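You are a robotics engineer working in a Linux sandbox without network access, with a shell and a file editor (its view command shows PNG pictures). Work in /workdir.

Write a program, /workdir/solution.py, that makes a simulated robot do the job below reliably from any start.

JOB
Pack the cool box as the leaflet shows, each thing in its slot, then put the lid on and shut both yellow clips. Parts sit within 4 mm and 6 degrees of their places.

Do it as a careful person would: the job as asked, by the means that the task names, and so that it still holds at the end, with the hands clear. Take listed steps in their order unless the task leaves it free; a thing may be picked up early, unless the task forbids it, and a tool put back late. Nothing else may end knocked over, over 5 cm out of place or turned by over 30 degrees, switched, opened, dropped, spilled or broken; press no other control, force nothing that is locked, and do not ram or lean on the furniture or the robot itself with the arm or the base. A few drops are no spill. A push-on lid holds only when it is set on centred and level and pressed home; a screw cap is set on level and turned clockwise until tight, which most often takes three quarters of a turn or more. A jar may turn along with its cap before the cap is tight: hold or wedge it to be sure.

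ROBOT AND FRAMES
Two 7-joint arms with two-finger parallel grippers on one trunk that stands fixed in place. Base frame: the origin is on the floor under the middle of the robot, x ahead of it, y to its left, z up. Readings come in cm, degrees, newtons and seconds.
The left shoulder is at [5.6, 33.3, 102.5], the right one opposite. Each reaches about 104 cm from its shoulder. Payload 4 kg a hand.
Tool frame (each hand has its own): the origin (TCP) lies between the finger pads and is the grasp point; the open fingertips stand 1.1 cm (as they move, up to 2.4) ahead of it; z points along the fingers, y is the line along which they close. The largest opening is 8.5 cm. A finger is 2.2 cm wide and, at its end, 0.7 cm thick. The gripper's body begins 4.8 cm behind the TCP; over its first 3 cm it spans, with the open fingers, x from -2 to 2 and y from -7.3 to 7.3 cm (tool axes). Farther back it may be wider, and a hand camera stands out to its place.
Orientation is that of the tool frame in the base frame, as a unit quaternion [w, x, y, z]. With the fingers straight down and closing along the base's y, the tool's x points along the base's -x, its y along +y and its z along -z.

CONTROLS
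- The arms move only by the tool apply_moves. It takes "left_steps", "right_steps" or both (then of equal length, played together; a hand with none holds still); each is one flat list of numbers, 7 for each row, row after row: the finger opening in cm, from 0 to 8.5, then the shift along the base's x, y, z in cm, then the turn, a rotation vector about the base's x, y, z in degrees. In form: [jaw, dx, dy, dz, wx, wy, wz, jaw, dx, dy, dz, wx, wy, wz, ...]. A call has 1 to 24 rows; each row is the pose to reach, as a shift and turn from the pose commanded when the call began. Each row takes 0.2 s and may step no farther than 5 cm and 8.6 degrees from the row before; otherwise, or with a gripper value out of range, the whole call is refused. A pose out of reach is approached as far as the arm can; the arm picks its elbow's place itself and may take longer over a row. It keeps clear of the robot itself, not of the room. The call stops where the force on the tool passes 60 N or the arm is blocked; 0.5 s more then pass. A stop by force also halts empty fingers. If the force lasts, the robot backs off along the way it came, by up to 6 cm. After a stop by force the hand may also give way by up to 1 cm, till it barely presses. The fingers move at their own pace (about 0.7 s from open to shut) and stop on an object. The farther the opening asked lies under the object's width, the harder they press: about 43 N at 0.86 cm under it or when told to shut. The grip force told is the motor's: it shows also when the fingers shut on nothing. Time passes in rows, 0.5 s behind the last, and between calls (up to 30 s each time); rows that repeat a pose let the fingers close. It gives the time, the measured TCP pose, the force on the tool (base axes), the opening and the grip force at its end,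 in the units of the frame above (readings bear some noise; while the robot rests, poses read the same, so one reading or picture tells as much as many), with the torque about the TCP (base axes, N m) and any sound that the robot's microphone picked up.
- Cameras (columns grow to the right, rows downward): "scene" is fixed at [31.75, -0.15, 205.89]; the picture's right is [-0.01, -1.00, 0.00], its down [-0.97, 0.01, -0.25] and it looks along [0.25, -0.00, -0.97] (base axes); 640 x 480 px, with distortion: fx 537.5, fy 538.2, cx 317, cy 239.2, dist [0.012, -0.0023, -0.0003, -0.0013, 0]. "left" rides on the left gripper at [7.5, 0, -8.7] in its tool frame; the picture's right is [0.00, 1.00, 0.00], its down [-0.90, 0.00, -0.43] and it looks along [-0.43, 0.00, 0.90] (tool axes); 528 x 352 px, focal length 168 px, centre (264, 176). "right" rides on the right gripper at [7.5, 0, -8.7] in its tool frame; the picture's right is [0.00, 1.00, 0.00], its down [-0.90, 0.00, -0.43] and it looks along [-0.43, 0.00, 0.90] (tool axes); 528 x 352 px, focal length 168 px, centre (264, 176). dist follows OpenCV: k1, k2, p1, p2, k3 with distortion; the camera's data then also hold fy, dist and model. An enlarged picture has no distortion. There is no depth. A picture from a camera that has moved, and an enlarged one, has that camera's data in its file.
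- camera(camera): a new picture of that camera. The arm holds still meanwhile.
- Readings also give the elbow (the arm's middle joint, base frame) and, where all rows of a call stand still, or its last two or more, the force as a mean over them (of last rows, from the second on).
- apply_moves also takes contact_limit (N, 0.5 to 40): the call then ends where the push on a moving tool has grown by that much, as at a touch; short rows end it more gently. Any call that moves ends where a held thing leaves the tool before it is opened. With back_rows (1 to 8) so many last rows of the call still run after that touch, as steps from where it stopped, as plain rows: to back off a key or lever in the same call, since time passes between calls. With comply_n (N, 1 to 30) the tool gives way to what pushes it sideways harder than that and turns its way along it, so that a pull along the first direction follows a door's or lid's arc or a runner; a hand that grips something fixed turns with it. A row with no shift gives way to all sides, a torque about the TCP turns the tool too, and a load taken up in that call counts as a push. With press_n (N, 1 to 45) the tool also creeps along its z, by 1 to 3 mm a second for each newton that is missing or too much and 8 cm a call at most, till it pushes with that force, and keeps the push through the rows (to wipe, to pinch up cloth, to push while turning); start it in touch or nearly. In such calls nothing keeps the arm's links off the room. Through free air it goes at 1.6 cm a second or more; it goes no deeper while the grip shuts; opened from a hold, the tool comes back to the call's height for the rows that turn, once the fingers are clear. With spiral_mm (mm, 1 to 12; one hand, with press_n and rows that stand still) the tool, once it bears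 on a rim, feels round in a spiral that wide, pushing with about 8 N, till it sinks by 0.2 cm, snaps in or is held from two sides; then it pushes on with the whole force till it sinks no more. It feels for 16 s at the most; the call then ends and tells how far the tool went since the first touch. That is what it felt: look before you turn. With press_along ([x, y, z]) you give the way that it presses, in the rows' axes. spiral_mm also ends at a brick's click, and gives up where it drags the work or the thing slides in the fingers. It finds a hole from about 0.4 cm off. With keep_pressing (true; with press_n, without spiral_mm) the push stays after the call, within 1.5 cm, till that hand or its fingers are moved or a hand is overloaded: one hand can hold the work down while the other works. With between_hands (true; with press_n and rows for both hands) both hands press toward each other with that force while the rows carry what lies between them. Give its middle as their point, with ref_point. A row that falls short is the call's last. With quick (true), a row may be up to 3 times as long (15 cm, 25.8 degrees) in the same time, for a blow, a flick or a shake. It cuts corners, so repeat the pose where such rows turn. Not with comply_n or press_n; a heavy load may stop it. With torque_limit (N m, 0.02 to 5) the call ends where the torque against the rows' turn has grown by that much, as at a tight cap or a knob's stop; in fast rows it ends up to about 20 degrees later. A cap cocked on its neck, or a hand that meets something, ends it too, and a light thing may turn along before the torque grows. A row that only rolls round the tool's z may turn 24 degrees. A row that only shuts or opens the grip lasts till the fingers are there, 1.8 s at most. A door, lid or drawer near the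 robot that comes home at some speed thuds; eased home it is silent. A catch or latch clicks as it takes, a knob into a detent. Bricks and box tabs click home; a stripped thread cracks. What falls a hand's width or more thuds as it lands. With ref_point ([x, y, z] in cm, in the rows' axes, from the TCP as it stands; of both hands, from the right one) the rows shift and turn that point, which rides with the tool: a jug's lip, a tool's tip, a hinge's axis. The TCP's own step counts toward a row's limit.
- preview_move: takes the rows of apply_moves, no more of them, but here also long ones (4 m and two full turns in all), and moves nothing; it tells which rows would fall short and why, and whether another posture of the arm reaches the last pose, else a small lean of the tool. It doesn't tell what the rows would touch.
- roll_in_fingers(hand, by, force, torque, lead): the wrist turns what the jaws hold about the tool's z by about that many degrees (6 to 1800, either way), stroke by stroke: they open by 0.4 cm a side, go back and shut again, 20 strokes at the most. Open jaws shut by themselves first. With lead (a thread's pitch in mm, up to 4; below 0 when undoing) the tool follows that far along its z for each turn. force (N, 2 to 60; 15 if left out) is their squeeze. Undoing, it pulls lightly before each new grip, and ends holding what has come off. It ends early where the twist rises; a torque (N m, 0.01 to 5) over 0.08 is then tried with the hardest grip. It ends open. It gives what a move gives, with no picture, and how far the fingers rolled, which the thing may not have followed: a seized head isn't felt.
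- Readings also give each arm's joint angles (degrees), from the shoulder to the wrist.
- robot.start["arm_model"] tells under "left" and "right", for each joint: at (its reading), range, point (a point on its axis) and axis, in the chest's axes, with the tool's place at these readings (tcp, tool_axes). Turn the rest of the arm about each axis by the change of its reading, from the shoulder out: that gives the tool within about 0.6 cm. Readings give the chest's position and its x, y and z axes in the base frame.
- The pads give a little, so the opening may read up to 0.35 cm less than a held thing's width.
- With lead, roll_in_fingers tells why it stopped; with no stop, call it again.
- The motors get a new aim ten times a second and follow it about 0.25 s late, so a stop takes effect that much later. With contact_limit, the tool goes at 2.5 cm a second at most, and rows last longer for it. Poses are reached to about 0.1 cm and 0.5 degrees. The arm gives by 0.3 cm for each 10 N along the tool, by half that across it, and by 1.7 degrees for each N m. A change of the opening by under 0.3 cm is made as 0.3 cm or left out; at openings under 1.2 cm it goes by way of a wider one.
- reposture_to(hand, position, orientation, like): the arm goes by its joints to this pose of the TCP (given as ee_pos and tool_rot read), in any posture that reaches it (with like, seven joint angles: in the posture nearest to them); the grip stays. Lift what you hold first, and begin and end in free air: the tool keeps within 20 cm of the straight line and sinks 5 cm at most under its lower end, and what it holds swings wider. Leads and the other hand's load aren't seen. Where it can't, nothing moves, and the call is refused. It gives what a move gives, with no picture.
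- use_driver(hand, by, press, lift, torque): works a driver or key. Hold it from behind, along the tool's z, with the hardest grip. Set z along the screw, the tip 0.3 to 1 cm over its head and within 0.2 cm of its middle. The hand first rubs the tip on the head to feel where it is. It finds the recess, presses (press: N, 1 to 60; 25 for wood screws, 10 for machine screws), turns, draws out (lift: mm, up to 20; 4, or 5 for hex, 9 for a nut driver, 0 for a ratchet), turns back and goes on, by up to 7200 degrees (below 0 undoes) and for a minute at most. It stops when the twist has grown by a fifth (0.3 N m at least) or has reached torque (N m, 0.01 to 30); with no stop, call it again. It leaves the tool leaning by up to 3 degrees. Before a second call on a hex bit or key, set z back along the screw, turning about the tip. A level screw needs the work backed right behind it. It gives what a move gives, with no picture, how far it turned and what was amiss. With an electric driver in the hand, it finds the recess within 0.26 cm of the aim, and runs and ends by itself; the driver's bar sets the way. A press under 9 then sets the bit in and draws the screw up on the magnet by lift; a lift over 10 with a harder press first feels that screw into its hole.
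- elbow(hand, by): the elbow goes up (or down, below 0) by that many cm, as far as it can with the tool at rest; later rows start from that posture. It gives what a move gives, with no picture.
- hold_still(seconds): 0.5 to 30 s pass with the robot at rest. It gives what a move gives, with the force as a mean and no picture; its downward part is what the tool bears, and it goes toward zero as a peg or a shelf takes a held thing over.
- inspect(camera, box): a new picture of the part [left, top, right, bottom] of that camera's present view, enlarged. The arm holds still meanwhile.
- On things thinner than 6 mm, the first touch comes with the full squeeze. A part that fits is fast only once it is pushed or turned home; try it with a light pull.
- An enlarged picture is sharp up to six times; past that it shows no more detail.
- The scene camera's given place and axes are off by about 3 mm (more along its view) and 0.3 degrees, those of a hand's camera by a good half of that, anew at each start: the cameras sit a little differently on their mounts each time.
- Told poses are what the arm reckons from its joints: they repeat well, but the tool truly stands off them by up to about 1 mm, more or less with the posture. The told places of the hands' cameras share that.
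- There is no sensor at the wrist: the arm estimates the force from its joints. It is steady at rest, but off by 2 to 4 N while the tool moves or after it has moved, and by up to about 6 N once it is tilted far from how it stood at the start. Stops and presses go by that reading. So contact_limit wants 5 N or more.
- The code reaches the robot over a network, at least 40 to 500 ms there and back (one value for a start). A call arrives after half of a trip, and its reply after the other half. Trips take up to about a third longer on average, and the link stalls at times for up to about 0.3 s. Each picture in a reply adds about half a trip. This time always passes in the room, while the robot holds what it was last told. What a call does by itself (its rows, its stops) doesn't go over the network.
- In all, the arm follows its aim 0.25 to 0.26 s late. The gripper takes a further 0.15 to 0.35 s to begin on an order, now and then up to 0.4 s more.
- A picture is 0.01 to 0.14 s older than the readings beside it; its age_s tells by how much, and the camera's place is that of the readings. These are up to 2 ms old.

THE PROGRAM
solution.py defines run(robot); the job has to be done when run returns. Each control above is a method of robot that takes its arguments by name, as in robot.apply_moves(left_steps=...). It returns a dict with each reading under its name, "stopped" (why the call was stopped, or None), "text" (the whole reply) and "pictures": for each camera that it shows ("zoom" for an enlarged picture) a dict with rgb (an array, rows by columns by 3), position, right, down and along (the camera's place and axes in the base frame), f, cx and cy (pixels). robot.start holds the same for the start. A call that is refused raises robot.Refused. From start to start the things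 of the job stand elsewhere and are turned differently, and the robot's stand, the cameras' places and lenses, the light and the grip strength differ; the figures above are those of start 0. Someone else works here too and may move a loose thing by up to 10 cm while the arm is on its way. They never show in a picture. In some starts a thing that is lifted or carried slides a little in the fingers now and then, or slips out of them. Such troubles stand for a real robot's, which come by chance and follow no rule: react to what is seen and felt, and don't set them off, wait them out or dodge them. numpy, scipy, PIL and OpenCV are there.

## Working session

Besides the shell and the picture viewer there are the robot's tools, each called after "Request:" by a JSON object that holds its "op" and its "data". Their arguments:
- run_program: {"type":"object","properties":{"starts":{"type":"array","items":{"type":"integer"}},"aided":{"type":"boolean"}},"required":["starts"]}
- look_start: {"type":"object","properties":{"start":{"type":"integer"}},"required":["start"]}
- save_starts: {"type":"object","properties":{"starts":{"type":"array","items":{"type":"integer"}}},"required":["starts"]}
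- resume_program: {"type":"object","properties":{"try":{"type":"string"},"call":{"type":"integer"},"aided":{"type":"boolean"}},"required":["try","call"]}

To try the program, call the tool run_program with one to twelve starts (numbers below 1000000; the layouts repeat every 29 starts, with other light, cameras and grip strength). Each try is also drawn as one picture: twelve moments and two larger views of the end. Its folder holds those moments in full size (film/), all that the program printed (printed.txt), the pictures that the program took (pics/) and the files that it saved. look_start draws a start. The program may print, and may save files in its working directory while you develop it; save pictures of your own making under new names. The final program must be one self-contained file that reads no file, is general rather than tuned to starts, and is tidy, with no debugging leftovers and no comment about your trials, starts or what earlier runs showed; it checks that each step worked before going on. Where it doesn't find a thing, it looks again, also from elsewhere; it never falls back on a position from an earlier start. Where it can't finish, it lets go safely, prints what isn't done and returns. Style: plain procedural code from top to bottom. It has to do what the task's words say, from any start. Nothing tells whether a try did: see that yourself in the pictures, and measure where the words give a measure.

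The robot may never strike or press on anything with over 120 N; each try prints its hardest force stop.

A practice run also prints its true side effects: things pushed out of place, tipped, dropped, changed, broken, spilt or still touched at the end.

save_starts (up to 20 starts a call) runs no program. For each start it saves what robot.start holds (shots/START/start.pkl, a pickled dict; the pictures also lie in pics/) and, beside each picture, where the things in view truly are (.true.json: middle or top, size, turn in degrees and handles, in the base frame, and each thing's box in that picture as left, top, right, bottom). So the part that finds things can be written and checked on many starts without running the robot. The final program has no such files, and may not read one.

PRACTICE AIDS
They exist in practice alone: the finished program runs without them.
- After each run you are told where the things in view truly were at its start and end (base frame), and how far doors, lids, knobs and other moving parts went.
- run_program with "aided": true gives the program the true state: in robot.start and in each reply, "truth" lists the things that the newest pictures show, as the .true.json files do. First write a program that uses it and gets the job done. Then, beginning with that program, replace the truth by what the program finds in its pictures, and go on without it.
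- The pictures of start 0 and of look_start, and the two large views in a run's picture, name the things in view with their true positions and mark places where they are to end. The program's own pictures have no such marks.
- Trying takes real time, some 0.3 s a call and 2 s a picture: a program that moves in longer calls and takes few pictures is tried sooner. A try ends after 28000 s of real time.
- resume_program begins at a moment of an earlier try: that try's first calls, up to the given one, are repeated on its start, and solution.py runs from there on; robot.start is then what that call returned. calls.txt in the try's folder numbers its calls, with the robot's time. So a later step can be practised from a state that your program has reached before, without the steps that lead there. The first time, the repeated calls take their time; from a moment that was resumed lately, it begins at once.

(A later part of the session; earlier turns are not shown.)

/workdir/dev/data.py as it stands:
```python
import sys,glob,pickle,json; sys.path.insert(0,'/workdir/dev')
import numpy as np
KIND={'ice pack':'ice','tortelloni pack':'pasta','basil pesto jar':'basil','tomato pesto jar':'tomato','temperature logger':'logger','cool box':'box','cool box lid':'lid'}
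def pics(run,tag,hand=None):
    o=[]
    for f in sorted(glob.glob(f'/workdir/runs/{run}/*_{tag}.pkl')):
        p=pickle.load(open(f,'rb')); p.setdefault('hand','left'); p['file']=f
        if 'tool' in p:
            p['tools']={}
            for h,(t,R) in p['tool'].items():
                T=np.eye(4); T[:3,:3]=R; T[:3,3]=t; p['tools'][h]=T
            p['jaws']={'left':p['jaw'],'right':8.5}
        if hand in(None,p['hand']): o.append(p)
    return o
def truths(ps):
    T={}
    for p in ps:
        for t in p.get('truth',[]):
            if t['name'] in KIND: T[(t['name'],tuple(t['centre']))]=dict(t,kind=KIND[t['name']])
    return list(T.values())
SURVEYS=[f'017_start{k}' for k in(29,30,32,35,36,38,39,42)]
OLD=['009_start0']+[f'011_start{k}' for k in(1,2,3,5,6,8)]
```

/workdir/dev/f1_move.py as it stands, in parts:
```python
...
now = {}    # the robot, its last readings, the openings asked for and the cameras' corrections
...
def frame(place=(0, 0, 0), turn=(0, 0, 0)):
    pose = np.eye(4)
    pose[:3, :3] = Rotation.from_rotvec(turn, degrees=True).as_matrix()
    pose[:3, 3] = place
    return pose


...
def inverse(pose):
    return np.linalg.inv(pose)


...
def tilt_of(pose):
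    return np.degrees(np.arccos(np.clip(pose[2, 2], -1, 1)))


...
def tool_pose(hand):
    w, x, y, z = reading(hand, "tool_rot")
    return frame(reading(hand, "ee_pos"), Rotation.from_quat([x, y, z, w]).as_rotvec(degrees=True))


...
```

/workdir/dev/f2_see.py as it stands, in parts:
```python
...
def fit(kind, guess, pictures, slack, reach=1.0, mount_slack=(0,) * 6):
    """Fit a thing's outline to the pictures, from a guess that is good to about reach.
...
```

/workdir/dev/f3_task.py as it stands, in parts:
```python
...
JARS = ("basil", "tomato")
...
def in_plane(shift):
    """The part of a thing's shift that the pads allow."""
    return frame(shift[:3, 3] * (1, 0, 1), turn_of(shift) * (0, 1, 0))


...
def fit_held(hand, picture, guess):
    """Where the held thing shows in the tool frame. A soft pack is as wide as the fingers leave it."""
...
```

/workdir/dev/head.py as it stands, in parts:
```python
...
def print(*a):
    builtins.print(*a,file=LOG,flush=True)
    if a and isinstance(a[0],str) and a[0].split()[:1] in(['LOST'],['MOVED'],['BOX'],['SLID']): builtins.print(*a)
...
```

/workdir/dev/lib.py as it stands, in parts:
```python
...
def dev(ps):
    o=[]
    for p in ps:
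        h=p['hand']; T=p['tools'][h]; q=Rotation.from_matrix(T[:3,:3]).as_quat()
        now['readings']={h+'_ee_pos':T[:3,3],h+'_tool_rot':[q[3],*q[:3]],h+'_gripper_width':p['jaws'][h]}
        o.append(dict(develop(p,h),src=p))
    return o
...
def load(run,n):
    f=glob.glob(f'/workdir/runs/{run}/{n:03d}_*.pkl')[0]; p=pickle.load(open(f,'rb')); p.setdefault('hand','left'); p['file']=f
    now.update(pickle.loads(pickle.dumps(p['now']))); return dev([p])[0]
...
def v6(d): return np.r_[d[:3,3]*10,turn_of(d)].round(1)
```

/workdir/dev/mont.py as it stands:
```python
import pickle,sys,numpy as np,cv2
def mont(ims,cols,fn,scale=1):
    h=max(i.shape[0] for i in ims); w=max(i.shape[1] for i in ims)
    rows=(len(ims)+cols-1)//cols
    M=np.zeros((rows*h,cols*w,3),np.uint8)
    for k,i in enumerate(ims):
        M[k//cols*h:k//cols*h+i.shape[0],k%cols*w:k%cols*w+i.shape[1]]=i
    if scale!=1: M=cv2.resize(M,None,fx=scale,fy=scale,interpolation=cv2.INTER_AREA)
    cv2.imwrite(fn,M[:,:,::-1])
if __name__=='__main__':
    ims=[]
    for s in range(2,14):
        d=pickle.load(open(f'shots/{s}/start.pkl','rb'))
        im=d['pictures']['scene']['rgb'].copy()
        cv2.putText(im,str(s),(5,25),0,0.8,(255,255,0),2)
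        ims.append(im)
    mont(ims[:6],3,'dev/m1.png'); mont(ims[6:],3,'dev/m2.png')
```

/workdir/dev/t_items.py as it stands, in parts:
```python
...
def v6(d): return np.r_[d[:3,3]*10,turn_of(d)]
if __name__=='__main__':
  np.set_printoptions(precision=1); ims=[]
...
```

```bash
cd /workdir; sed -n 1,330p dev/f3_task.py
```

```text
# ---------------------------------------------------------------- looking round

WIDE, NEAR = (66, 0, 462, 264), (132, 70, 396, 246)     # parts of a hand camera's view
ELSEWHERE = [(0, 0, 0), (-6, 7, 4), (5, -7, 2)]         # shifts of the places to look from
LEAST_SCORE = {"ice": 0.5, "pasta": 0.75, "basil": 0.5, "tomato": 0.5, "logger": 0.3, "lid": 0.8}


def camera_at(place, heading, pitch):
    return tool(place, heading, pitch) @ frame((-7.5, 0, 8.7))


def view(hand, pose, part=None, tag="view"):
    """A picture from this pose of the tool, or from as near to it as the arm reaches."""
    park(OTHER[hand])
    poses = [drawn_back(hand, pose, way) for way in range(20)]
    travel(hand, next((nearer for nearer in poses if in_reach(hand, nearer)), pose))
    if hand not in now["held"] and now["opening"][hand] < 8.5:
        set_opening(hand, 8.5)
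    return look(hand, part, tag)


def find_box(hand):
    for shift in ELSEWHERE:
        picture = view(hand, camera_at(np.add((65, -2, 121), shift), -10 * SIDE[hand], 20), WIDE, "boxview")
        pose, support, _ = fit("box", search("box", [picture])[0][1], [picture], (2, 2, 0.5, 0, 0, 5), 1.5)
        note("find", "box", pose, support)  # DEV
        if support > 0.65:
            now["box"] = at_height(pose, 0)
            return picture
    raise Trouble("the cool box is not to be seen")


def calibrate(hand):
    """Measure the height and the lean of the hand's camera on its mount, by the box's rim."""
    find_box(hand)
    picture = view(hand, now["box"] @ camera_at((-2, 0, 108), 0, 32), None, "cal")
    pose, support, mount = fit("box", now["box"], [picture], (2, 2, 0, 0, 0, 5), 0.8, (0, 0, 0.15, 0.12, 0.12, 0))
    note("cal", "box", pose, support, mount[:3, 3] * 10, turn_of(mount))  # DEV
    need(support > 0.8, "the rim of the cool box is not seen well")
    now["box"], now["mount"][hand] = pose, now["mount"][hand] @ mount


def follow_box(picture):
    """Measure the box's place anew. False if it is no longer about where it was."""
    pose, support, _ = fit("box", now["box"], [picture], (1, 1, 0, 0, 0, 3), 0.8)
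    note("follow", "box", pose, support)  # DEV
    if support > 0.65:
        now["box"] = pose
    return support > 0.65


def survey(hand, kinds, places):
    """The things of these kinds that stand on the table, as (kind, pose); the first kind has to be there."""
    for shift in ELSEWHERE:
        pictures = [view(hand, camera_at(np.add(place, shift), 0, 22), WIDE, "survey") for place in places]
        things = []
        for kind in dict.fromkeys(kinds):
            for score, pose in search(kind, pictures, kinds.count(kind)):
                pose, support, _ = fit(kind, pose, pictures, (1, 1, 0, 0, 0, 0 if kind in JARS else 5))
                note("survey", kind, pose, support, score)  # DEV
                if score > LEAST_SCORE[kind]:
                    things.append((kind, pose))
        if things and things[0][0] == kinds[0]:
            return things
    raise Trouble(f"no {NAMES[kinds[0]]} is seen standing on the table")


def look_closely(hand, kind, pose, reach, tag):
    slack = (reach, reach, 0, 0, 0, 0 if kind in JARS else 5 * reach)
    pose, support, _ = fit(kind, pose, [look(hand, WIDE if kind != "lid" else None, tag)], slack, reach)
    note(tag, kind, pose, support)  # DEV
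    need(support > 0.4, f"the {NAMES[kind]} is not where it was seen")
    return pose


# ---------------------------------------------------------------- gripping and carrying

NAMES = {"basil": "basil pesto jar", "tomato": "tomato pesto jar", "logger": "temperature logger",
         "ice": "ice pack", "pasta": "tortelloni pack", "lid": "lid"}
JARS = ("basil", "tomato")
# kind: length, width where it is gripped, height
SIZES = {"basil": (5.2, 5.2, 8), "tomato": (5.2, 5.2, 8), "logger": (4, 1.6, 8.8),
         "ice": (16, 2.2, 11), "pasta": (16, 5.5, 11), "lid": (30.2, 1.8, 6.4)}
# kind: the fingertips' place ahead of its middle and under its top, and the opening that holds it
GRIPS = {"basil": (0.35, 1.7, 4.0), "tomato": (0.35, 1.7, 4.0), "logger": (0.35, 1.3, 0.4),
         "ice": (0.7, 1.7, 1.0), "pasta": (0.8, 2.2, 4.85), "lid": (0.65, 1.8, 0.6)}
CARRY = RIM + 2.2       # the height of a carried thing's bottom


def grip_on(kind, pitch):
    """The tool's pose in the frame of the thing that it grips."""
    (_, width, height), (ahead, depth, _) = SIZES[kind], GRIPS[kind]
    return tool((ahead, 0, height / 2 - depth), 0, pitch) @ frame((0, 0, -tip(width)))


def blocks_of(things):
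    """The things, the box and its open clips as upright blocks: pose, length, width, height of the top."""
    return ([(pose, *SIZES[kind][:2], TABLE + SIZES[kind][2]) for kind, pose in things]
            + [(now["box"], *block) for block in [(26.4, 30.2, RIM), (7, 35, 86.2), (6, 41.4, 84.9)]])


def clearance(points, blocks):
    return min(np.column_stack([np.abs(carry(inverse(pose), points)[:, :2]) - (length / 2, width / 2),
                                points[:, 2] - top]).max(1).min() for pose, length, width, top in blocks)


def room(kind, goal, others):
    """How far the left hand, opened for this kind of thing, stays from the others at goal."""
    if not in_reach("left", goal):
        return -9
    corners = np.array(hand_parts(SIZES[kind][1] + 1.3))
    points = np.linspace(corners[:, None], corners[:, :, None], 7)[:4].reshape(-1, 3)
    return clearance(carry(goal, points), blocks_of(others))


def choose_grip(kind, things, grips):
    """The thing of this kind that the left hand gets at best, which of the (cost, grip) to use, and the other things."""
    options = []
    for index, (other_kind, pose) in enumerate(things):
        others = things[:index] + things[index + 1:]
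        headings = np.arange(-85, 66, 15) if kind in JARS else heading_of(pose) + np.array([0, 180])
        for heading in headings if other_kind == kind else []:
            thing = upright(*pose[:3, 3], heading)
            for cost, grip in grips:
                gap = room(kind, thing @ grip, others)
                if gap > -0.4:
                    cost_here = cost + 0.002 * abs(heading_of(thing) + 25) - min(4 * gap, gap, 1)
                    options.append((cost_here, thing, (cost, grip), others))
    for cost_here, thing, (cost, grip), others in sorted(options, key=lambda option: option[0]):
        if all(posture_for("left", pose) is not None for pose in (thing @ grip, at_height(thing @ grip, HIGH))):
            log("grip", kind, round(cost_here, 2), round(cost, 2), thing[:3, 3].round(1), round(heading_of(thing)), round(180 - tilt_of(grip)))  # DEV
            return thing, cost, grip, others
    raise Trouble(f"the hand cannot get at the {NAMES[kind]}")


def free_place(kind, origin, grips, others):
    """A place on the table, near origin, where the hand has room for these grips on the thing."""
    length, width, _ = SIZES[kind]
    foot = [(x, y, 0) for x in np.linspace(-length, length, 13) / 2 for y in np.linspace(-width, width, 5) / 2]
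    places = [upright(x, y, origin[2, 3], heading) for x in range(54, 82, 2) for y in range(20, 50, 2) for heading in (0, -90)]
    places = [place for place in places if clearance(carry(place, foot), blocks_of(others)) > 2
              and carry(place, foot)[:, 0].min() > 51.5 and carry(place, foot)[:, 1].max() < 51.5]
    return max([origin] + places, key=lambda place: min(1, *(room(kind, place @ grip, others) for grip in grips))
               - 0.01 * apart(place, origin))


def in_plane(shift):
    """The part of a thing's shift that the pads allow."""
    return frame(shift[:3, 3] * (1, 0, 1), turn_of(shift) * (0, 1, 0))


def holding(hand):
    return hand in now["held"] and reading(hand, "gripper_width") > now["opening"][hand] + 0.12


def held_pose(hand):
    return tool_pose(hand) @ now["held"][hand]["pose"]


def fit_held(hand, picture, guess):
    """Where the held thing shows in the tool frame. A soft pack is as wide as the fingers leave it."""
    kind = now["held"][hand]["kind"]
    squeeze = np.diag([1, now["held"][hand]["width"] / 5.4 if kind == "pasta" else 1, 1, 1])
    slack = (0.4, 0.1, 0.5, 0, 1.0 if kind in JARS or kind == "logger" else 2.5, 0 if kind in JARS else 0.7)
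    pose, support, _ = fit(kind, tool_pose(hand) @ guess @ squeeze, [picture], slack, 0.8)
    return inverse(tool_pose(hand)) @ pose @ inverse(squeeze), support


def pick(hand, kind, pose, grip, home):
    """Grip the thing seen at pose. home is where to set it down if need be."""
    _, width, height = SIZES[kind]
    over = pose[2, 3] - height / 2 + 15
    travel(hand, at_height(pose @ grip, over + 3))
    set_opening(hand, width + 1.3)
    pose = look_closely(hand, kind, pose, 1.2, "hover")
    need(move_exactly(hand, at_height(pose @ grip, over)) and move_exactly(hand, pose @ grip, 0.5, contact_limit=7),
         f"the fingers were stopped on their way to the {NAMES[kind]}")
    pose = look_closely(hand, kind, pose, 0.4, "around")
    shift = grip @ inverse(tool_pose(hand)) @ pose
    need(np.linalg.norm(shift[:2, 3]) < 0.6, f"the {NAMES[kind]} is not between the fingers")
    set_opening(hand, GRIPS[kind][2])
    gripped = reading(hand, "gripper_width")
    need(GRIPS[kind][2] + 0.12 < gripped < width + 0.2, f"the fingers did not shut on the {NAMES[kind]}")
    held = now["held"][hand] = {"kind": kind, "home": home, "width": gripped,
                                "pose": inverse(grip) @ in_plane(shift)}
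    held["first seen"], support = fit_held(hand, look(hand, None, "grip"), held["pose"])
    held["pose"] = held["first pose"] = held["pose"] @ frame((0, (inverse(held["pose"]) @ held["first seen"])[1, 3], 0))
    note("grip", kind, held_pose(hand), support, gripped, reading(hand, "grip_force"), v6(inverse(held["pose"]) @ held["first seen"]), v6(grip @ held["pose"]))  # DEV


def follow_held(hand, picture):
    """Allow for any sliding of the held thing in the fingers."""
    held = now["held"][hand]
    need(holding(hand), f"the {NAMES[held['kind']]} slipped out of the fingers")
    seen, support = fit_held(hand, picture, held["first seen"] @ inverse(held["first pose"]) @ held["pose"])
    slide = in_plane(inverse(held["first seen"]) @ seen)
    if support > 0.35 and (slide[2, 3] < -0.45 or tilt_of(slide) > 2.3):
        held["pose"] = held["first pose"] @ slide
    note("held", held["kind"], held_pose(hand), support, v6(slide), reading(hand, "gripper_width"))  # DEV


def bring(hand, pose, step=2.5, **limits):
    """Move the held thing to pose. False if it was stopped on the way."""
    arrived = move_exactly(hand, pose @ inverse(now["held"][hand]["pose"]), step, **limits)
    need(holding(hand), f"the {NAMES[now['held'][hand]['kind']]} slipped out of the fingers")
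    return arrived


def carry_over(hand, pose):
    """Lift the held thing to the height of pose and take it across."""
    lifted = bring(hand, at_height(held_pose(hand), pose[2, 3]), 2.0)
    need(lifted, "the held thing could not be lifted")
    if not bring(hand, pose):
        rise(hand, HIGH + 6)
        swing(hand, at_height(pose @ inverse(now["held"][hand]["pose"]), HIGH + 6))
        need(bring(hand, pose), "the held thing could not be carried across")


def release(hand):
    width = SIZES[now["held"].pop(hand)["kind"]][1]
    set_opening(hand, width + 0.4)
    rise(hand)


def let_go(hand):
    """Set down what the hand still holds, and go up."""
    if holding(hand):
        held = now["held"][hand]
        try:
            carry_over(hand, at_height(held["home"], CARRY + 2 + SIZES[held["kind"]][2] / 2))
            bring(hand, held["home"] @ frame((0, 0, 1.5)), contact_limit=8)
            bring(hand, held["home"] @ frame((0, 0, -0.7)), 0.3, contact_limit=6)
        except Trouble as trouble:
            print("While setting down:", trouble)
            if holding(hand):
                bring(hand, at_height(held_pose(hand), held["home"][2, 3] - 0.7), 0.5, contact_limit=6)
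    if hand in now["held"]:
        release(hand)
    elif reading(hand, "gripper_width") > now["opening"][hand] + 0.12:
        set_opening(hand, reading(hand, "gripper_width") + 0.8)
    rise(hand)


# ---------------------------------------------------------------- packing

# In the leaflet's order: kind, place in the box, the hand's heading there, the pitches at which
# the hand clears the walls, and the height over the floor at which the walls make it let go.
SLOTS = [("basil", 8.64, -9.2, -30, (50, 55, 45), 0),
         ("tomato", 8.64, -2.2, -15, (45, 50, 40), 0),
         ("basil", 8.64, 4.8, -15, (45, 40, 50), 0),
         ("logger", 8.68, 10.5, 0, (30, 25, 35), 1.8),
         ("ice", -3.58, -10.9, 0, (40, 35, 45), 0.9),
         ("ice", -3.58, 0, 0, (35, 40, 30, 45, 25), 0),
         ("ice", -3.58, 10.9, 0, (35, 30, 40, 25), 0.7),
         ("pasta", -3.68, -5.45, 0, (35, 40, 30), 0),
         ("pasta", -3.68, 5.45, 0, (35, 30, 40, 25), 0)]
# Where a thing stops on its slot's edge, these shifts are tried in turn. The near wall guides
# the packs, so they only go toward it.
AROUND = [(0, 0)] + [(-size * np.cos(angle), size * np.sin(angle))
                     for size, angles in [(0.15, (0, 70, 290, 180, 125, 235)), (0.3, range(0, 360, 30))]
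                     for angle in np.radians(angles)]
ALONG_WALL = [(0, 0), (-0.2, 0), (-0.15, 0.16), (-0.15, -0.16), (-0.4, 0), (-0.25, 0.3), (-0.25, -0.3)]


def in_slot(slot, bottom, shift=(0, 0)):
    kind, x, y, heading = slot[:4]
    return now["box"] @ upright(x + shift[0], y + shift[1], bottom + SIZES[kind][2] / 2, heading)


def grips_for(slot):
    """Grips on the slot's thing, as (cost, grip). From a cost of 1 on, a grip only serves to move it aside."""
    kind, pitches = slot[0], slot[4]
    grips = []
    for pitch in {*pitches, 10, 25, 45, 60}:
        for shift in (0, 1.5, 3, -2) if SIZES[kind][0] > 10 else (0,):
            grip = frame((shift, 0, 0)) @ grip_on(kind, pitch)
            fits = pitch in pitches and 0 <= shift < 2 and in_reach("left", in_slot(slot, FLOOR) @ grip)
            grips.append((1.2 * (not fits) + 0.01 * abs(pitch - pitches[0]) + 0.25 * abs(shift), grip))
    return sorted(grips, key=lambda entry: entry[0])


def aim_at(slot):
    """Hold the thing where the camera sees both it and the box's rim, and measure both."""
    kind, x, y = slot[:3]
    for _ in range(3):
        carry_over("left", in_slot(slot, CARRY, (-4 - x, -y / 2)))
        picture = look("left", None, "entry")
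        follow_held("left", picture)
        if follow_box(hidden_by(picture, carry(held_pose("left"), slab(*SIZES[kind][:2], 0, -6, 6, 0)))):
            return
        find_box("left")
    raise Trouble("the cool box is not where it was seen")


def lower_into(slot):
    kind, x, _, _, _, drop = slot
    ready, off_wall = 81.2, (-0.6 * np.sign(x), 0)
    for nudges in (AROUND[:7], AROUND) if x > 0 else (ALONG_WALL[:4], ALONG_WALL):
        aim_at(slot)
        need(bring("left", in_slot(slot, CARRY, off_wall))
             and bring("left", in_slot(slot, ready, off_wall), 0.5, contact_limit=8),
             f"the {NAMES[kind]} was stopped on its way into the box")
        follow_held("left", look("left", None, "low"))
        for nudge in nudges:
            bring("left", in_slot(slot, ready, nudge))
            bring("left", in_slot(slot, FLOOR + drop - 0.2, nudge), 0.5, contact_limit=8)
            log("down", np.round(nudge, 2), (inverse(in_slot(slot, FLOOR)) @ held_pose("left"))[:3, 3].round(2), reading("left", "wrist_force"), reading("left", "wrist_torque"))  # DEV
            if nudge != (0, 0): look("left", None, "jam"); note("jam", kind, held_pose("left"), 0)  # DEV
            if held_pose("left")[2, 3] < in_slot(slot, FLOOR + drop + 0.7)[2, 3]:
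                if nudge != (0, 0): print("nudges", kind, len(nudges), nudges.index(nudge))  # DEV
                return
            bring("left", at_height(held_pose("left"), in_slot(slot, ready)[2, 3]))
        bring("left", in_slot(slot, ready, off_wall))
    raise Trouble(f"the {NAMES[kind]} does not go into its slot")


def seated(slot):
    """Whether a picture from above shows the thing down in its slot."""
    kind, x, y = slot[:3]
    for shift in ELSEWHERE[:2]:
        picture = view("left", now["box"] @ camera_at(np.add((x - 5, 0.7 * y, 112), shift), -10, 36), None, "seated")
        if not follow_box(picture):
            picture = find_box("left")
        goal = in_slot(slot, FLOOR)
        pose, support, _ = fit(kind, goal, [picture], (0.4, 0.4, 0.5, 0, 0, 0), 0.6)
        note("seated", kind, pose, support, v6(inverse(goal) @ pose)[:3])  # DEV
        if support > 0.3 and apart(pose, goal) < 1.0:
            return True
    return False
```

```bash
cd /workdir; sed -n 331,800p dev/f3_task.py; cat dev/log.py; cat dev/lib.py; cat dev/t_sl.py
```

```text
def pack(index):
    slot = SLOTS[index]
    kind = slot[0]
    if now["again"] and seated(slot):
        return
    things = survey("left", [later[0] for later in SLOTS[index:]], [(66, 16, 122), (68, 46, 122), (66, 31, 122)])
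    grips = grips_for(slot)
    pose, cost, grip, others = choose_grip(kind, things, grips)
    pick("left", kind, pose, grip, pose if cost < 1 else free_place(kind, pose, (grip, grips[0][1]), others))
    need(cost < 1, f"the {NAMES[kind]} has to be moved to a freer place first")
    lower_into(slot)
    release("left")
    need(seated(slot), f"the {NAMES[kind]} is not seen in its slot")


# ---------------------------------------------------------------- the lid and the clips

LID_HEIGHT = 90.4       # of the middle of the seated lid


def on_box(hand, height=LID_HEIGHT):
    """The lid's pose over the box, turned so that this hand grips it from its own side."""
    return now["box"] @ upright(0, 0, height, -90 * SIDE[hand])


def lid_on_box(hand):
    """The lid's pose, or None if it is not seen lying on the box, and the picture."""
    for shift in ELSEWHERE:
        picture = view(hand, now["box"] @ camera_at(np.add((-4, 0, 117), shift), -20 * SIDE[hand], 32), None, "lidon")
        pose = search("lid", [picture], lift=RIM - 0.8 - TABLE)[0][1]
        pose = upright(*pose[:3, 3], heading_of(pose) % 180 - 180 * (hand == "left"))
        pose, support, _ = fit("lid", pose, [picture], (1, 1, 0.5, 2, 2, 4), 1.2)
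        note("lidon", "lid", pose, support, v6(inverse(on_box(hand)) @ pose))  # DEV
        if support > 0.6 and abs(pose[2, 3] - LID_HEIGHT) < 1.5:
            return pose, picture
    return None, picture


def is_home(lid):
    return lid is not None and tilt_of(lid) < 0.8 and lid[2, 3] < LID_HEIGHT + 0.3


def check_lid(hand):
    """See that the lid is level and down, and take the box's place from it. Gives the picture."""
    lid, picture = lid_on_box(hand)
    need(is_home(lid), "the lid is not seen seated")
    now["box"] = upright(*lid[:2, 3], 0, heading_of(lid) + 90 * SIDE[hand])
    return picture


def fetch_lid():
    """Take the lid from the table with the right hand and lift it clear of the box's side."""
    find_box("right")
    pose = survey("right", ["lid"], [(66, -38, 122)])[0][1]
    pose = upright(*pose[:3, 3], (heading_of(pose) + 90) % 180 - 90)
    need(follow_box(view("right", now["box"] @ camera_at((0, -4, 110), 90, 40), None, "boxview")),
         "the cool box is not where it was seen")
    away = frame(now["box"][:3, :3] @ (0, -3, 0))
    pick("right", "lid", pose, grip_on("lid", 40), away @ pose)
    need(bring("right", frame((0, 0, 2)) @ held_pose("right"), 1.0) and bring("right", away @ held_pose("right"), 1.0),
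         "the lid could not be lifted")


def regrip_lid(hand):
    """Grip the lid where it rests on the rim. The opening lies toward its low side."""
    lid, _ = lid_on_box(hand)
    need(lid is not None, "the lid is not seen on the cool box")
    if tilt_of(lid) > 0.8 and apart(lid, on_box(hand)) < 1:
        now["box"] = upright(*(lid[:2, 3] + 0.45 * unit(lid[:2, 2])), 0, heading_of(now["box"]))
    pick(hand, "lid", lid, grip_on("lid", 40), lid)


def stretch(hand):
    """How far the arm has to reach to hold the lid over the box."""
    return np.linalg.norm(from_shoulder(hand, on_box(hand, LID_HEIGHT + 4) @ grip_on("lid", 40)))


def lower_lid(hand):
    """Set the held lid on the box, as near to its middle as the arm reaches, and press it down."""
    goal = drawn_back(hand, on_box(hand) @ grip_on("lid", 40), max(0, stretch(hand) - 72.6)) @ inverse(grip_on("lid", 40))
    carry_over(hand, at_height(goal, LID_HEIGHT + 4))
    follow_held(hand, look(hand, None, "lidover"))
    bring(hand, at_height(goal, LID_HEIGHT + 2), 1.0, contact_limit=8)
    bring(hand, at_height(goal, LID_HEIGHT - 1), 0.3, contact_limit=8)
    log("lid down", held_pose(hand)[2, 3], reading(hand, "wrist_force"), reading(hand, "wrist_torque"), stretch(hand))  # DEV
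    need(held_pose(hand)[2, 3] < LID_HEIGHT + 1.6, "the lid was stopped above the box")
    bring(hand, frame((0, 0, -1.5)) @ held_pose(hand), 0.3, contact_limit=20)
    bring(hand, frame((0, 0, 0.3)) @ held_pose(hand))
    release(hand)


def put_lid_on():
    hand = "right"
    lid = lid_on_box(hand)[0] if now["again"] else None
    if lid is None:
        fetch_lid()
    elif not is_home(lid):
        hand = min(SIDE, key=stretch)
        regrip_lid(hand)
    if not is_home(lid):
        lower_lid(hand)
    check_lid(hand)


def shut_clip(hand):
    """Swing the clip up with the shut fingers' upper corner and push it over the lid's edge."""
    check_lid(hand)
    side = SIDE[hand]
    heading = -side * np.clip(74 + side * heading_of(now["box"]), 50, 70)

    def corner_at(out, height):
        return now["box"] @ tool((0, side * out, height), heading, 60) @ frame((-1.1, 0, -tip(0)))

    travel(hand, corner_at(24, 103))
    set_opening(hand, 0)
    need(move(hand, corner_at(24, 90)) and move(hand, corner_at(24, 80.5), 0.5, contact_limit=8)
         and move_exactly(hand, corner_at(18.6, 80.5), 0.5, contact_limit=8), "the fingers did not get under the clip")
    now["clicked"] = False
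    angles = np.radians(np.linspace(130, 12, 16))
    arc = [corner_at(15.6 + 4.1 * np.sin(a) + 0.3 * np.cos(a), 85.6 + 4.1 * np.cos(a) - 0.3 * np.sin(a)) for a in angles]
    if play(hand, [np.r_[pose[:3, 3] - tool_pose(hand)[:3, 3], 0, 0, 0] for pose in arc], contact_limit=12):
        move(hand, corner_at(15.6, 89.7), 0.15, contact_limit=6)
    log("clip", hand, now["clicked"], (inverse(now["box"]) @ tool_pose(hand) @ frame((1.1, 0, tip(0))))[:3, 3], reading(hand, "wrist_force"))  # DEV
    move(hand, frame(now["box"][:3, :3] @ (0, 5 * side, 0)) @ tool_pose(hand), 1.5)
    need(now["clicked"] or now["again"], f"the {hand} clip did not click")
    picture = check_lid(hand)
    hook = project(picture, carry(now["box"], [(x, side * 14.55, 90.2) for x in (-1.5, 0, 1.5)]))
    log("hook", sample(likeness(picture, "yellow"), hook))  # DEV
    need(sample(likeness(picture, "yellow"), hook).mean() > 0.5, f"the {hand} clip is not seen over the lid's edge")


# ---------------------------------------------------------------- the job

def attempt(step, *arguments, tries=5):
    """Do a step; after a trouble let go and begin it again."""
    for count in range(tries):
        now["again"] = count > 0
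        try:
            step(*arguments)
            return True
        except Trouble as trouble:
            print("Trouble:", trouble)
            log("TROUBLE", trouble); snap_scene()  # DEV
            for hand in SIDE:
                let_go(hand)
    return False


def run(robot):
    now.update(robot=robot, readings=robot.start, opening={"left": 8.5, "right": 8.5}, held={}, balance={},
               mount={"left": np.eye(4), "right": np.eye(4)})
    steps = [("measure the cool box with the left camera", calibrate, "left")]
    steps += [(f"pack slot {index + 1} ({NAMES[slot[0]]})", pack, index) for index, slot in enumerate(SLOTS)]
    steps += [("measure the cool box with the right camera", calibrate, "right"), ("put the lid on", put_lid_on),
              ("shut the right clip", shut_clip, "right"), ("shut the left clip", shut_clip, "left")]
    while steps and attempt(*steps[0][1:]):
        log("DONE", steps[0][0])  # DEV
        steps.pop(0)
    for hand in SIDE:
        attempt(park, hand, tries=2)
    print("Not done: " + ", ".join(step[0] for step in steps) if steps else "The cool box is packed and shut.")


# ---- development logging
import pickle, sys, os, time, traceback
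np.set_printoptions(precision=2,suppress=True,linewidth=200)
_N=[0]; _T=[None]
_KIND={'ice pack':'ice','tortelloni pack':'pasta','basil pesto jar':'basil','tomato pesto jar':'tomato','temperature logger':'logger','cool box':'box','cool box lid':'lid'}
def v6(d): return np.r_[d[:3,3]*10,turn_of(d)].round(1)
def log(*a):
    with open('log.txt','a') as f: print(f"[{now['readings']['clock']:.0f}/{_N[0]}]",*a,file=f)
def trace(hand,rows,limits):
    r=now['readings']; t=[l for l in r['text'].split('\n') if 'reach' in l or 'heard' in l]
    if r['stopped'] or t: log('   move',hand,np.round(rows[-1],1),limits,(r['stopped'] or '')[:70],t,r[hand+'_ee_pos'],r[hand+'_joint angles'])
def keep(tag,pic,reply=None):
    _N[0]+=1; d={k:v for k,v in pic.items() if k in('position','right','down','along','f','cx','cy','rgb','hand','dist','fy')}
    d['tools']={h:tool_pose(h) for h in('left','right')}; d['jaws']={h:reading(h,'gripper_width') for h in('left','right')}
    d['now']={k:now.get(k) for k in('mount','balance','box','held','opening')}
    if reply is not None and 'truth' in reply:
        d['truth']=reply['truth'] if isinstance(reply['truth'],list) else reply['truth']['things']
        _T[0]=d['truth']+[t for t in (_T[0] or []) if tag=='survey' and not any(t['name']==u['name'] and t['centre']==u['centre'] for u in d['truth'])]
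    pickle.dump(d,open(f'{_N[0]:03d}_{tag}.pkl','wb'))
def snap_scene():
    r=now['robot'].camera(camera='scene'); keep('scene',r['pictures']['scene'],r)
def note(tag,kind,pose,support,*more):
    c=[t for t in (_T[0] or []) if _KIND.get(t['name'])==kind]; s=''
    if c:
        t=min(c,key=lambda t:np.linalg.norm(t['centre'][:2]-pose[:2,3])); p=np.array(t['centre'],float)
        if kind=='box': p[2]-=81
        e=upright(0,0,0,-heading_of(pose))[:3,:3]@(pose[:3,3]-p)*10
        s=f"err {e.round(1)} yaw {(heading_of(pose)-t['yaw']+45)%90-45:.1f} tilt {tilt_of(pose):.1f}/{t['tilt']}"
    log(' ',tag,kind,f'{support:.2f}',s or pose[:3,3].round(2),*[np.round(m,2) for m in more])
import sys,time; sys.path.insert(0,'/workdir/dev')
from data import *
from mont import mont
for f in ('f1_move','f2_see','f3_task'): exec(open(f'/workdir/dev/{f}.py').read())
np.set_printoptions(precision=2,suppress=True,linewidth=200)
def reset(): now.update(balance={},mount={'left':np.eye(4),'right':np.eye(4)})
def dev(ps):
    o=[]
    for p in ps:
        h=p['hand']; T=p['tools'][h]; q=Rotation.from_matrix(T[:3,:3]).as_quat()
        now['readings']={h+'_ee_pos':T[:3,3],h+'_tool_rot':[q[3],*q[:3]],h+'_gripper_width':p['jaws'][h]}
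        o.append(dict(develop(p,h),src=p))
    return o
def tpose(t):
    k=t['kind']; c=list(t['centre']); yaw=t['yaw']+(0 if k=='lid' else 90)
    if k=='box': c[2]=0
    return upright(*c,yaw)
def draw(pic,kind,pose,reach=0.0,im=None):
    im=(np.clip(pic['rgb'],0,1)*255).astype(np.uint8) if im is None else im
    P,o,e,f=find_edges(kind,pose,pic,reach)
    for q,ee,ff in zip(project(pic,carry(pose,P)),e,f):
        cv2.circle(im,tuple(int(round(x)) for x in q),1,(0,255,0) if ff and np.linalg.norm(q-ee)<1 else (255,0,255),-1)
    return im
def load(run,n):
    f=glob.glob(f'/workdir/runs/{run}/{n:03d}_*.pkl')[0]; p=pickle.load(open(f,'rb')); p.setdefault('hand','left'); p['file']=f
    now.update(pickle.loads(pickle.dumps(p['now']))); return dev([p])[0]
def log(*a): pass
def note(*a): pass
def v6(d): return np.r_[d[:3,3]*10,turn_of(d)].round(1)
from lib import *
import os
D=[]
for r in sorted(glob.glob('/workdir/runs/02[12]_start*')):
    cur=None
    for f in sorted(glob.glob(r+'/*.pkl')):
        tag=os.path.basename(f)[4:-4]
        if tag not in('grip','entry','low','lidover'): continue
        p=load(os.path.basename(r),int(os.path.basename(f)[:3])); hand=p['src']['hand']; h=now['held'][hand]; T=p['src']['tools'][hand]
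        c=[t for t in truths([p['src']]) if t['kind']==h['kind']]
        if not c: continue
        t=min(c,key=lambda t:np.linalg.norm(np.array(t['centre'])-(T@h['pose'])[:3,3]))
        e=(tag,os.path.basename(f)[:3],p['src']['rgb'],{k:v for k,v in p['src'].items() if k not in('rgb','truth')},carry(inverse(T),t['centre']),t['tilt'])
        if tag=='grip': cur=[os.path.basename(r),hand,h['kind'],[e]]; D.append(cur)
        elif len(cur[3])<3: cur[3].append(e)
pickle.dump(D,open('/tmp/sl.pkl','wb'))
for r,hand,k,E in D:
    g=E[0][3]['now']['held'][hand]['pose']
    d=[((e[4]-E[0][4])@g[:3,:3]*10)[[0,2]].round(1).tolist()+[e[5]] for e in E[1:]]
    if any(abs(x[0])>1.8 or abs(x[1])>2 for x in d): print(r,k,E[0][1],d,'grip x',round(inverse(g)[0,3],1))
print(len(D))
```

```bash
cd /workdir/dev; ls -la /tmp/sl.pkl; cat > t_sl2.py <<'E'
from lib import *
import sys
D=pickle.load(open('/tmp/sl.pkl','rb'))
def pic(e,hand):
    src=dict(e[3],rgb=e[2]); src.setdefault('hand',hand)
    now.update(pickle.loads(pickle.dumps(src['now']))); return dev([src])[0]
def evalu(fn,kinds=None,verbose=True):
    R=[]
    for r,hand,k,E in D:
        if kinds and k not in kinds: continue
        if len(E)<2: continue
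        p=pic(E[0],hand); held=now['held'][hand]
        first,_=fit_held(hand,p,held['pose'])
        fp=held['pose']@frame((0,(inverse(held['pose'])@first)[1,3],0)); cur=fp
        for e in E[1:]:
            p=pic(e,hand); h=now['held'][hand]; h['first seen']=first; h['first pose']=fp; h['pose']=cur
            raw,sup=fn(hand,p); cur=h['pose']
            true=((e[4]-E[0][4])@fp[:3,:3]*10)[[0,2]]
            est=v6(inverse(fp)@cur)
            R.append((r,k,e[0],e[1],true,e[5],v6(raw),sup,est))
    return R
def report(R):
    for k in ('basil','tomato','logger','ice','pasta','lid'):
        S=[x for x in R if x[1]==k]
        if not S: continue
        raw=np.array([x[6][[0,2]]-x[4] for x in S]); est=np.array([x[8][[0,2]]-x[4] for x in S])
        print(k,len(S),'raw mean',raw.mean(0).round(1),'sd',raw.std(0).round(1),'max',np.abs(raw).max(0).round(1),'| used rms',np.sqrt((est**2).mean(0)).round(1),'max',np.abs(est).max(0).round(1),'minsup',round(min(x[7] for x in S),2))
    for x in R:
        if abs(x[4][1])>2.5 or abs(x[8][2]-x[4][1])>2.5 or abs(x[8][0]-x[4][0])>1.5 or abs(x[8][4])>0: print('  ',x[0],x[1],x[2],x[3],'true',x[4].round(1),x[5],'raw',x[6][[0,2,4]],round(x[7],2),'used',x[8][[0,2,4]])
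def old(hand,picture):
    held = now["held"][hand]
    seen, support = fit_held(hand, picture, held["first seen"] @ inverse(held["first pose"]) @ held["pose"])
    slide = in_plane(inverse(held["first seen"]) @ seen)
    if support > 0.35 and (slide[2, 3] < -0.45 or tilt_of(slide) > 2.3):
        held["pose"] = held["first pose"] @ slide
    return slide,support
if __name__=='__main__':
    t=time.time(); report(evalu(old)); print(time.time()-t)
E
python3 t_sl2.py
```

```text
-rw-r--r-- 1 agent agent 324627997 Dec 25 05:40 /tmp/sl.pkl
basil 80 raw mean [-0.5  0.8] sd [0.7 1.1] max [2. 4.] | used rms [0.5 0.7] max [1.5 3. ] minsup 0.71
tomato 40 raw mean [-0.5  0.9] sd [1.  0.9] max [2.4 2.9] | used rms [0.9 0.6] max [2.4 1.7] minsup 0.81
logger 40 raw mean [-0.9  0.4] sd [1.7 3.2] max [4.5 7.8] | used rms [1.4 1.8] max [4.5 6.7] minsup 0.51
ice 125 raw mean [ 0.5 -0.8] sd [1.6 2. ] max [5.1 5.4] | used rms [1.  1.6] max [4.1 6.8] minsup 0.59
pasta 76 raw mean [ 0.8 -0.9] sd [1.1 1.4] max [3.4 4.5] | used rms [0.8 1.1] max [3.4 5.6] minsup 0.69
lid 17 raw mean [0.2 1.1] sd [1.2 5.1] max [ 3.2 21.3] | used rms [1.  5.2] max [ 3.2 21.3] minsup 0.39
   021_start58 ice low 046 true [1.7 0.4] 0 raw [ 0.  -0.6 -0. ] 0.9 used [-0.  0.  0.]
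   021_start58 pasta entry 082 true [ 1.5 -0.5] 90 raw [-0.1  0.3 -0.2] 0.69 used [ 0.  0. -0.]
   021_start64 ice entry 064 true [-1.5 -1.5] 1 raw [0.3 0.7 1.7] 0.64 used [-0.  0.  0.]
   021_start65 logger entry 036 true [2.2 1.1] 1 raw [-0.7  2.5  0.1] 0.88 used [0. 0. 0.]
   021_start65 logger low 037 true [2.4 2. ] 0 raw [0.4 4.8 0.1] 0.81 used [0. 0. 0.]
   021_start65 ice entry 054 true [1.6 0.9] 1 raw [ 0.8 -2.2 -1.1] 0.92 used [-0.  0.  0.]
   021_start65 ice low 055 true [1.8 0.2] 0 raw [-0.6  0.6  0.8] 0.81 used [-0.  0.  0.]
   021_start67 ice entry 053 true [ 0.  -4.1] 0 raw [ 1.6 -5.7 -0.7] 0.83 used [ 1.6 -5.7 -0.7]
   021_start67 ice low 054 true [-0.  -4.2] 0 raw [ 0.6 -5.1 -1.4] 0.82 used [ 0.6 -5.1 -1.4]
   021_start67 pasta entry 081 true [ 1.4 -5.6] 90 raw [ 0.1 -3.5 -0.8] 0.93 used [-0.  0.  0.]
   021_start67 pasta low 082 true [ 0.3 -5.2] 90 raw [-0.2 -3.8 -0.5] 0.87 used [-0.  0.  0.]
   021_start68 logger entry 036 true [0.4 0.1] 1 raw [-1.9 -6.6  0.9] 0.72 used [-1.9 -6.6  0.9]
   021_start68 logger low 037 true [0.8 0.6] 1 raw [-3.2 -5.3  2. ] 0.96 used [-3.2 -5.3  2. ]
   021_start70 ice entry 064 true [ 1.8 -2.9] 2 raw [ 0.3 -2.2 -0.6] 0.86 used [0. 0. 0.]
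   021_start70 ice low 065 true [ 1.  -3.5] 3 raw [ 0.5 -1.8 -1.4] 0.89 used [0. 0. 0.]
   021_start70 pasta low 096 true [-0.2  0.3] 90 raw [ 3.2 -3.3 -2.6] 0.85 used [ 3.2 -3.3 -2.6]
   021_start70 pasta low 110 true [ 0.4 -3. ] 90 raw [-0.8 -0.2 -1.8] 0.85 used [-0.  0.  0.]
   022_start100 ice entry 054 true [ 0.6 -6.8] 1 raw [ 0.1 -5.   0.1] 0.66 used [ 0.1 -5.   0.1]
   022_start100 ice low 055 true [ 1.6 -6.9] 2 raw [-0.5 -5.2 -0.5] 0.79 used [-0.5 -5.2 -0.5]
   022_start61 tomato entry 018 true [-0.4 -6.7] 4 raw [ 2.  -7.5 -0.1] 0.85 used [ 2.  -7.5 -0.1]
   022_start61 tomato low 019 true [ 0.2 -7.8] 3 raw [ 2.3 -8.1 -0.4] 0.92 used [ 2.3 -8.1 -0.4]
   022_start61 logger low 037 true [ 0.4 -2.9] 1 raw [1.  4.5 0.2] 0.69 used [0. 0. 0.]
   022_start72 tomato entry 018 true [ 1.6 -0.7] 0 raw [-0.4  0.2  0. ] 0.95 used [-0.  0.  0.]
   022_start72 ice entry 045 true [ 0.7 -1.1] 0 raw [ 3.4 -4.8 -0.4] 0.9 used [ 3.4 -4.8 -0.4]
   022_start72 ice low 046 true [ 0.5 -1.4] 1 raw [ 0.9 -2.4  0.4] 0.84 used [ 3.4 -4.8 -0.4]
   022_start88 basil low 036 true [-0.2 -3. ] 3 raw [ 1.1 -3.7 -0. ] 0.94 used [-0.  0.  0.]
   022_start88 ice entry 053 true [-0.1 -2.7] 0 raw [-0.1 -1.1  0.6] 0.8 used [-0.  0. -0.]
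   022_start88 ice low 054 true [ 0.  -3.2] 1 raw [ 0.3 -2.7 -0.2] 0.91 used [-0.  0. -0.]
   022_start88 ice entry 071 true [  0.9 -13. ] 1 raw [-3.2 -7.6  0.8] 0.81 used [-3.2 -7.6  0.8]
   022_start88 ice low 072 true [  1.3 -12.4] 2 raw [-0.9 -9.3  0.7] 0.88 used [-0.9 -9.3  0.7]
   022_start89 basil low 010 true [-1.5  0.7] 0 raw [-1.5  0.6 -0.2] 0.89 used [ 0.  0. -0.]
   022_start89 tomato entry 018 true [-1.1 -6.9] 4 raw [ 0.9 -6.7 -0.2] 0.84 used [ 0.9 -6.7 -0.2]
   022_start89 tomato low 019 true [-1.  -8.3] 4 raw [ 1.2 -7.6 -0.4] 0.81 used [ 1.2 -7.6 -0.4]
   022_start89 ice entry 063 true [-0.4 -6.4] 1 raw [-1.1 -3.8  1.3] 0.77 used [-0.  0.  0.]
   022_start89 ice low 064 true [ 0.1 -6.7] 1 raw [ 1.1 -6.  -0.2] 0.78 used [ 1.1 -6.  -0.2]
   022_start89 pasta entry 081 true [-0.3 -6.1] 90 raw [-2.  -4.8  0.3] 0.97 used [-2.  -4.8  0.3]
   022_start89 pasta low 082 true [-0.6 -6.6] 90 raw [-1.8 -5.5  0.3] 0.87 used [-1.8 -5.5  0.3]
   022_start92 ice entry 045 true [-0.6 -7.9] 1 raw [-2.1 -5.6  0.6] 0.79 used [-2.1 -5.6  0.6]
   022_start92 ice low 046 true [ 0.3 -6.8] 1 raw [-1.2 -5.4 -0.2] 0.85 used [-1.2 -5.4 -0.2]
   022_start92 ice entry 068 true [-2.2 -1.2] 1 raw [ 2.9 -2.7 -0.3] 0.78 used [ 0.  0. -0.]
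   022_start92 lid lidover 098 true [  0.3 -22.2] 1 raw [-2.9 -0.9  5.5] 0.39 used [-2.9 -0.9  5.5]
   022_start95 pasta entry 072 true [  0.3 -10.1] 90 raw [  0.7 -10.6   0. ] 0.95 used [  0.7 -10.6   0. ]
   022_start95 pasta low 073 true [ 0.1 -9.8] 90 raw [ 0.7 -9.8 -1.6] 0.83 used [ 0.7 -9.8 -1.6]
   022_start96 logger low 037 true [ 1.7 -0.2] 0 raw [-2.3 -2.6  1.5] 0.92 used [-0.  0.  0.]
   022_start96 lid lidover 094 true [ 0.2 -6.1] 1 raw [-0.5 -6.2 -0.4] 0.97 used [-0.5 -6.2 -0.4]
   022_start97 logger entry 036 true [ 0.9 -5.1] 1 raw [-2.8 -8.6  1.3] 0.62 used [-2.8 -8.6  1.3]
   022_start97 logger low 037 true [ 1.  -4.5] 2 raw [-3.5 -8.4  2.4] 0.91 used [-3.5 -8.4  2.4]
   022_start97 ice entry 045 true [-1.   0.3] 1 raw [ 2.2 -4.7 -0.4] 0.79 used [ 2.2 -4.7 -0.4]
   022_start97 ice low 046 true [-0.3  0.5] 1 raw [ 0.8 -1.6 -0.1] 0.86 used [ 2.2 -4.7 -0.4]
   022_start97 ice entry 063 true [ 0.2 -6.8] 1 raw [-2.8 -2.4  1.2] 0.67 used [-0.  0.  0.]
   022_start97 ice entry 083 true [-0.  -6.9] 1 raw [-1.7 -5.   0.2] 0.59 used [-1.7 -5.   0.2]
   022_start97 ice entry 093 true [ 1.1 -4.8] 1 raw [-0.9 -4.1  0. ] 0.63 used [ 0. -0.  0.]
18.962899208068848
```

```bash
cd /workdir/dev; cat > t_sl3.py <<'E'
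from t_sl2 import *
def make(sx,sy,sz,rx,ry,rz,starts,reach,thr):
    def fn(hand,picture):
        held=now['held'][hand]; kind=held['kind']
        squeeze=np.diag([1,held['width']/5.4 if kind=='pasta' else 1,1,1])
        base=tool_pose(hand)@held['first seen']@squeeze
        res=[fit(kind,base@frame((0,0,-d)),[picture],(sx,sy,sz,rx,ry,0 if kind in JARS else rz),reach) for d in starts]
        pose,support,_=max(res,key=lambda r:r[1])
        slide=in_plane(inverse(base)@pose)
        if support>0.35 and slide[2,3]<-thr: held['pose']=held['first pose']@frame((0,0,slide[2,3]))
        return slide,support
    return fn
if __name__=='__main__':
  import builtins
  for args in eval(sys.argv[1]):
    print(args); R=evalu(make(*args))
    for k in ('basil','tomato','logger','ice','pasta','lid'):
        S=[x for x in R if x[1]==k]
        raw=np.array([x[6][[0,2]]-x[4] for x in S]); est=np.array([x[8][[0,2]]-x[4] for x in S])
        print('  ',k,len(S),'raw mean',raw.mean(0).round(1),'sd',raw.std(0).round(1),'max',np.abs(raw).max(0).round(1),'| used rms',np.sqrt((est**2).mean(0)).round(1),'max',np.abs(est).max(0).round(1),'minsup',round(min(x[7] for x in S),2))
    if len(sys.argv)>2: report(R)
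E
(python3 t_sl3.py "[(0.03,0.05,1,0,0.5,0.3,(0,1,2),0.8,0.3),(0,0,1,0,0,0,(0,1,2),0.8,0.3),(0.1,0.05,1,0,1,0.5,(0,1,2),0.8,0.3)]" > /tmp/a.txt &
python3 t_sl3.py "[(0.05,0.1,1,0,1.5,0.7,(0,1,2),0.6,0.3),(0.05,0.1,1,0.5,0.3,0.7,(0,1,2),0.6,0.3),(0.05,0.1,1,0,0,0.7,(0,0.7,1.4,2.1),0.4,0.3)]" > /tmp/b.txt; wait); cat /tmp/a.txt /tmp/b.txt
```

```text
(0.03, 0.05, 1, 0, 0.5, 0.3, (0, 1, 2), 0.8, 0.3)
   basil 80 raw mean [-0.2  0.5] sd [0.5 1. ] max [1.6 4. ] | used rms [0.5 0.6] max [1.5 2.1] minsup 0.57
   tomato 40 raw mean [-0.4  1. ] sd [0.6 0.9] max [1.8 2.7] | used rms [0.6 0.8] max [1.6 2.1] minsup 0.71
   logger 40 raw mean [-0.3  1. ] sd [1.  2.5] max [2.4 7.6] | used rms [0.9 1.5] max [2.4 4.2] minsup 0.29
   ice 125 raw mean [-0.  -0.6] sd [0.8 1.1] max [2.3 3.8] | used rms [0.7 1. ] max [2.2 3.8] minsup 0.61
   pasta 76 raw mean [-0.2  0.5] sd [0.6 0.8] max [1.5 2.7] | used rms [0.6 0.6] max [1.5 3. ] minsup 0.57
   lid 17 raw mean [ 0.1 -0.1] sd [0.6 0.4] max [1.1 0.9] | used rms [0.6 0.5] max [1.3 1. ] minsup 0.81
(0, 0, 1, 0, 0, 0, (0, 1, 2), 0.8, 0.3)
   basil 80 raw mean [-0.1  0.2] sd [0.5 1.1] max [1.5 3.9] | used rms [0.5 0.7] max [1.5 3. ] minsup 0.48
   tomato 40 raw mean [-0.3  0.4] sd [0.6 1.5] max [1.6 4.7] | used rms [0.6 1.3] max [1.6 4.7] minsup 0.51
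   logger 40 raw mean [-0.2  1.1] sd [0.9 2.4] max [2.4 5.7] | used rms [0.9 1.4] max [2.4 5.1] minsup 0.19
   ice 125 raw mean [-0.1 -0.5] sd [0.7 1.2] max [2.2 5.7] | used rms [0.7 1.2] max [2.2 5.7] minsup 0.27
   pasta 76 raw mean [-0.3  0.7] sd [0.6 0.8] max [1.5 3. ] | used rms [0.6 0.7] max [1.5 3. ] minsup 0.55
   lid 17 raw mean [0.1 0.5] sd [0.6 0.8] max [1.3 2.4] | used rms [0.6 0.7] max [1.3 2.4] minsup 0.32
(0.1, 0.05, 1, 0, 1, 0.5, (0, 1, 2), 0.8, 0.3)
   basil 80 raw mean [-0.4  0.7] sd [0.6 1.1] max [1.7 4. ] | used rms [0.5 0.6] max [1.5 2.1] minsup 0.68
   tomato 40 raw mean [-0.4  0.9] sd [0.8 0.9] max [1.9 2.8] | used rms [0.6 0.6] max [1.6 1.7] minsup 0.75
   logger 40 raw mean [-0.9  0.3] sd [1.7 3.3] max [4.3 8.2] | used rms [0.9 2.3] max [2.4 7.2] minsup 0.58
   ice 125 raw mean [ 0.2 -0.8] sd [0.9 1.2] max [2.7 4.2] | used rms [0.7 1.2] max [2.2 4.2] minsup 0.57
   pasta 76 raw mean [ 0.3 -0.3] sd [0.7 1. ] max [1.7 2.3] | used rms [0.6 0.6] max [1.5 3. ] minsup 0.64
   lid 17 raw mean [ 0.3 -0.1] sd [0.7 0.5] max [1.7 1.1] | used rms [0.6 0.5] max [1.3 1.1] minsup 0.81
(0.05, 0.1, 1, 0, 1.5, 0.7, (0, 1, 2), 0.6, 0.3)
   basil 80 raw mean [-0.2  0.7] sd [0.5 1.1] max [1.6 4. ] | used rms [0.5 0.6] max [1.5 2.1] minsup 0.66
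   tomato 40 raw mean [-0.3  0.9] sd [0.6 0.8] max [1.7 2.7] | used rms [0.6 0.6] max [1.6 1.7] minsup 0.79
   logger 40 raw mean [-0.6  0.8] sd [1.3 3. ] max [4.1 7.8] | used rms [0.9 1.9] max [2.4 6. ] minsup 0.54
   ice 125 raw mean [-0.  -0.7] sd [0.8 1.1] max [2.3 3.9] | used rms [0.7 1.1] max [2.2 3.9] minsup 0.57
   pasta 76 raw mean [-0.1  0.3] sd [0.6 0.8] max [1.5 2.1] | used rms [0.6 0.6] max [1.5 3. ] minsup 0.58
   lid 17 raw mean [ 0.2 -0.1] sd [0.6 0.4] max [1.2 0.9] | used rms [0.6 0.5] max [1.3 1. ] minsup 0.93
(0.05, 0.1, 1, 0.5, 0.3, 0.7, (0, 1, 2), 0.6, 0.3)
   basil 80 raw mean [-0.4  0.6] sd [0.6 1.1] max [1.8 4. ] | used rms [0.5 0.6] max [1.5 2.1] minsup 0.69
   tomato 40 raw mean [-0.5  1. ] sd [0.8 0.8] max [1.9 2.8] | used rms [0.6 0.7] max [1.6 1.9] minsup 0.82
   logger 40 raw mean [-0.5  0.6] sd [1.2 3. ] max [3.2 7.9] | used rms [0.9 1.9] max [2.4 5.9] minsup 0.42
   ice 125 raw mean [-0.  -0.7] sd [0.8 1.1] max [2.3 3.9] | used rms [0.7 0.9] max [2.2 3.9] minsup 0.62
   pasta 76 raw mean [-0.   0.3] sd [0.6 0.9] max [1.5 2.5] | used rms [0.6 0.6] max [1.5 3. ] minsup 0.56
   lid 17 raw mean [ 0.3 -0.1] sd [0.6 0.4] max [1.3 0.9] | used rms [0.6 0.5] max [1.3 1. ] minsup 0.9
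(0.05, 0.1, 1, 0, 0, 0.7, (0, 0.7, 1.4, 2.1), 0.4, 0.3)
   basil 80 raw mean [-0.4  0.7] sd [0.6 1.1] max [1.8 4.1] | used rms [0.5 0.6] max [1.5 2.1] minsup 0.66
   tomato 40 raw mean [-0.6  1. ] sd [0.8 0.8] max [2.  2.8] | used rms [0.6 0.7] max [1.6 2.1] minsup 0.8
   logger 40 raw mean [-0.4 -1. ] sd [1.2 6. ] max [ 3.  18.6] | used rms [0.9 6.9] max [ 2.4 18.6] minsup 0.37
   ice 125 raw mean [-0.  -0.8] sd [0.8 1.3] max [2.4 5.9] | used rms [0.7 1.4] max [2.2 6.6] minsup 0.63
   pasta 76 raw mean [-0.1  0.3] sd [0.6 0.8] max [1.5 2.4] | used rms [0.6 0.6] max [1.5 3. ] minsup 0.58
   lid 17 raw mean [0.4 0.1] sd [0.6 0.5] max [1.6 1.8] | used rms [0.6 0.6] max [1.3 1.8] minsup 0.82
```

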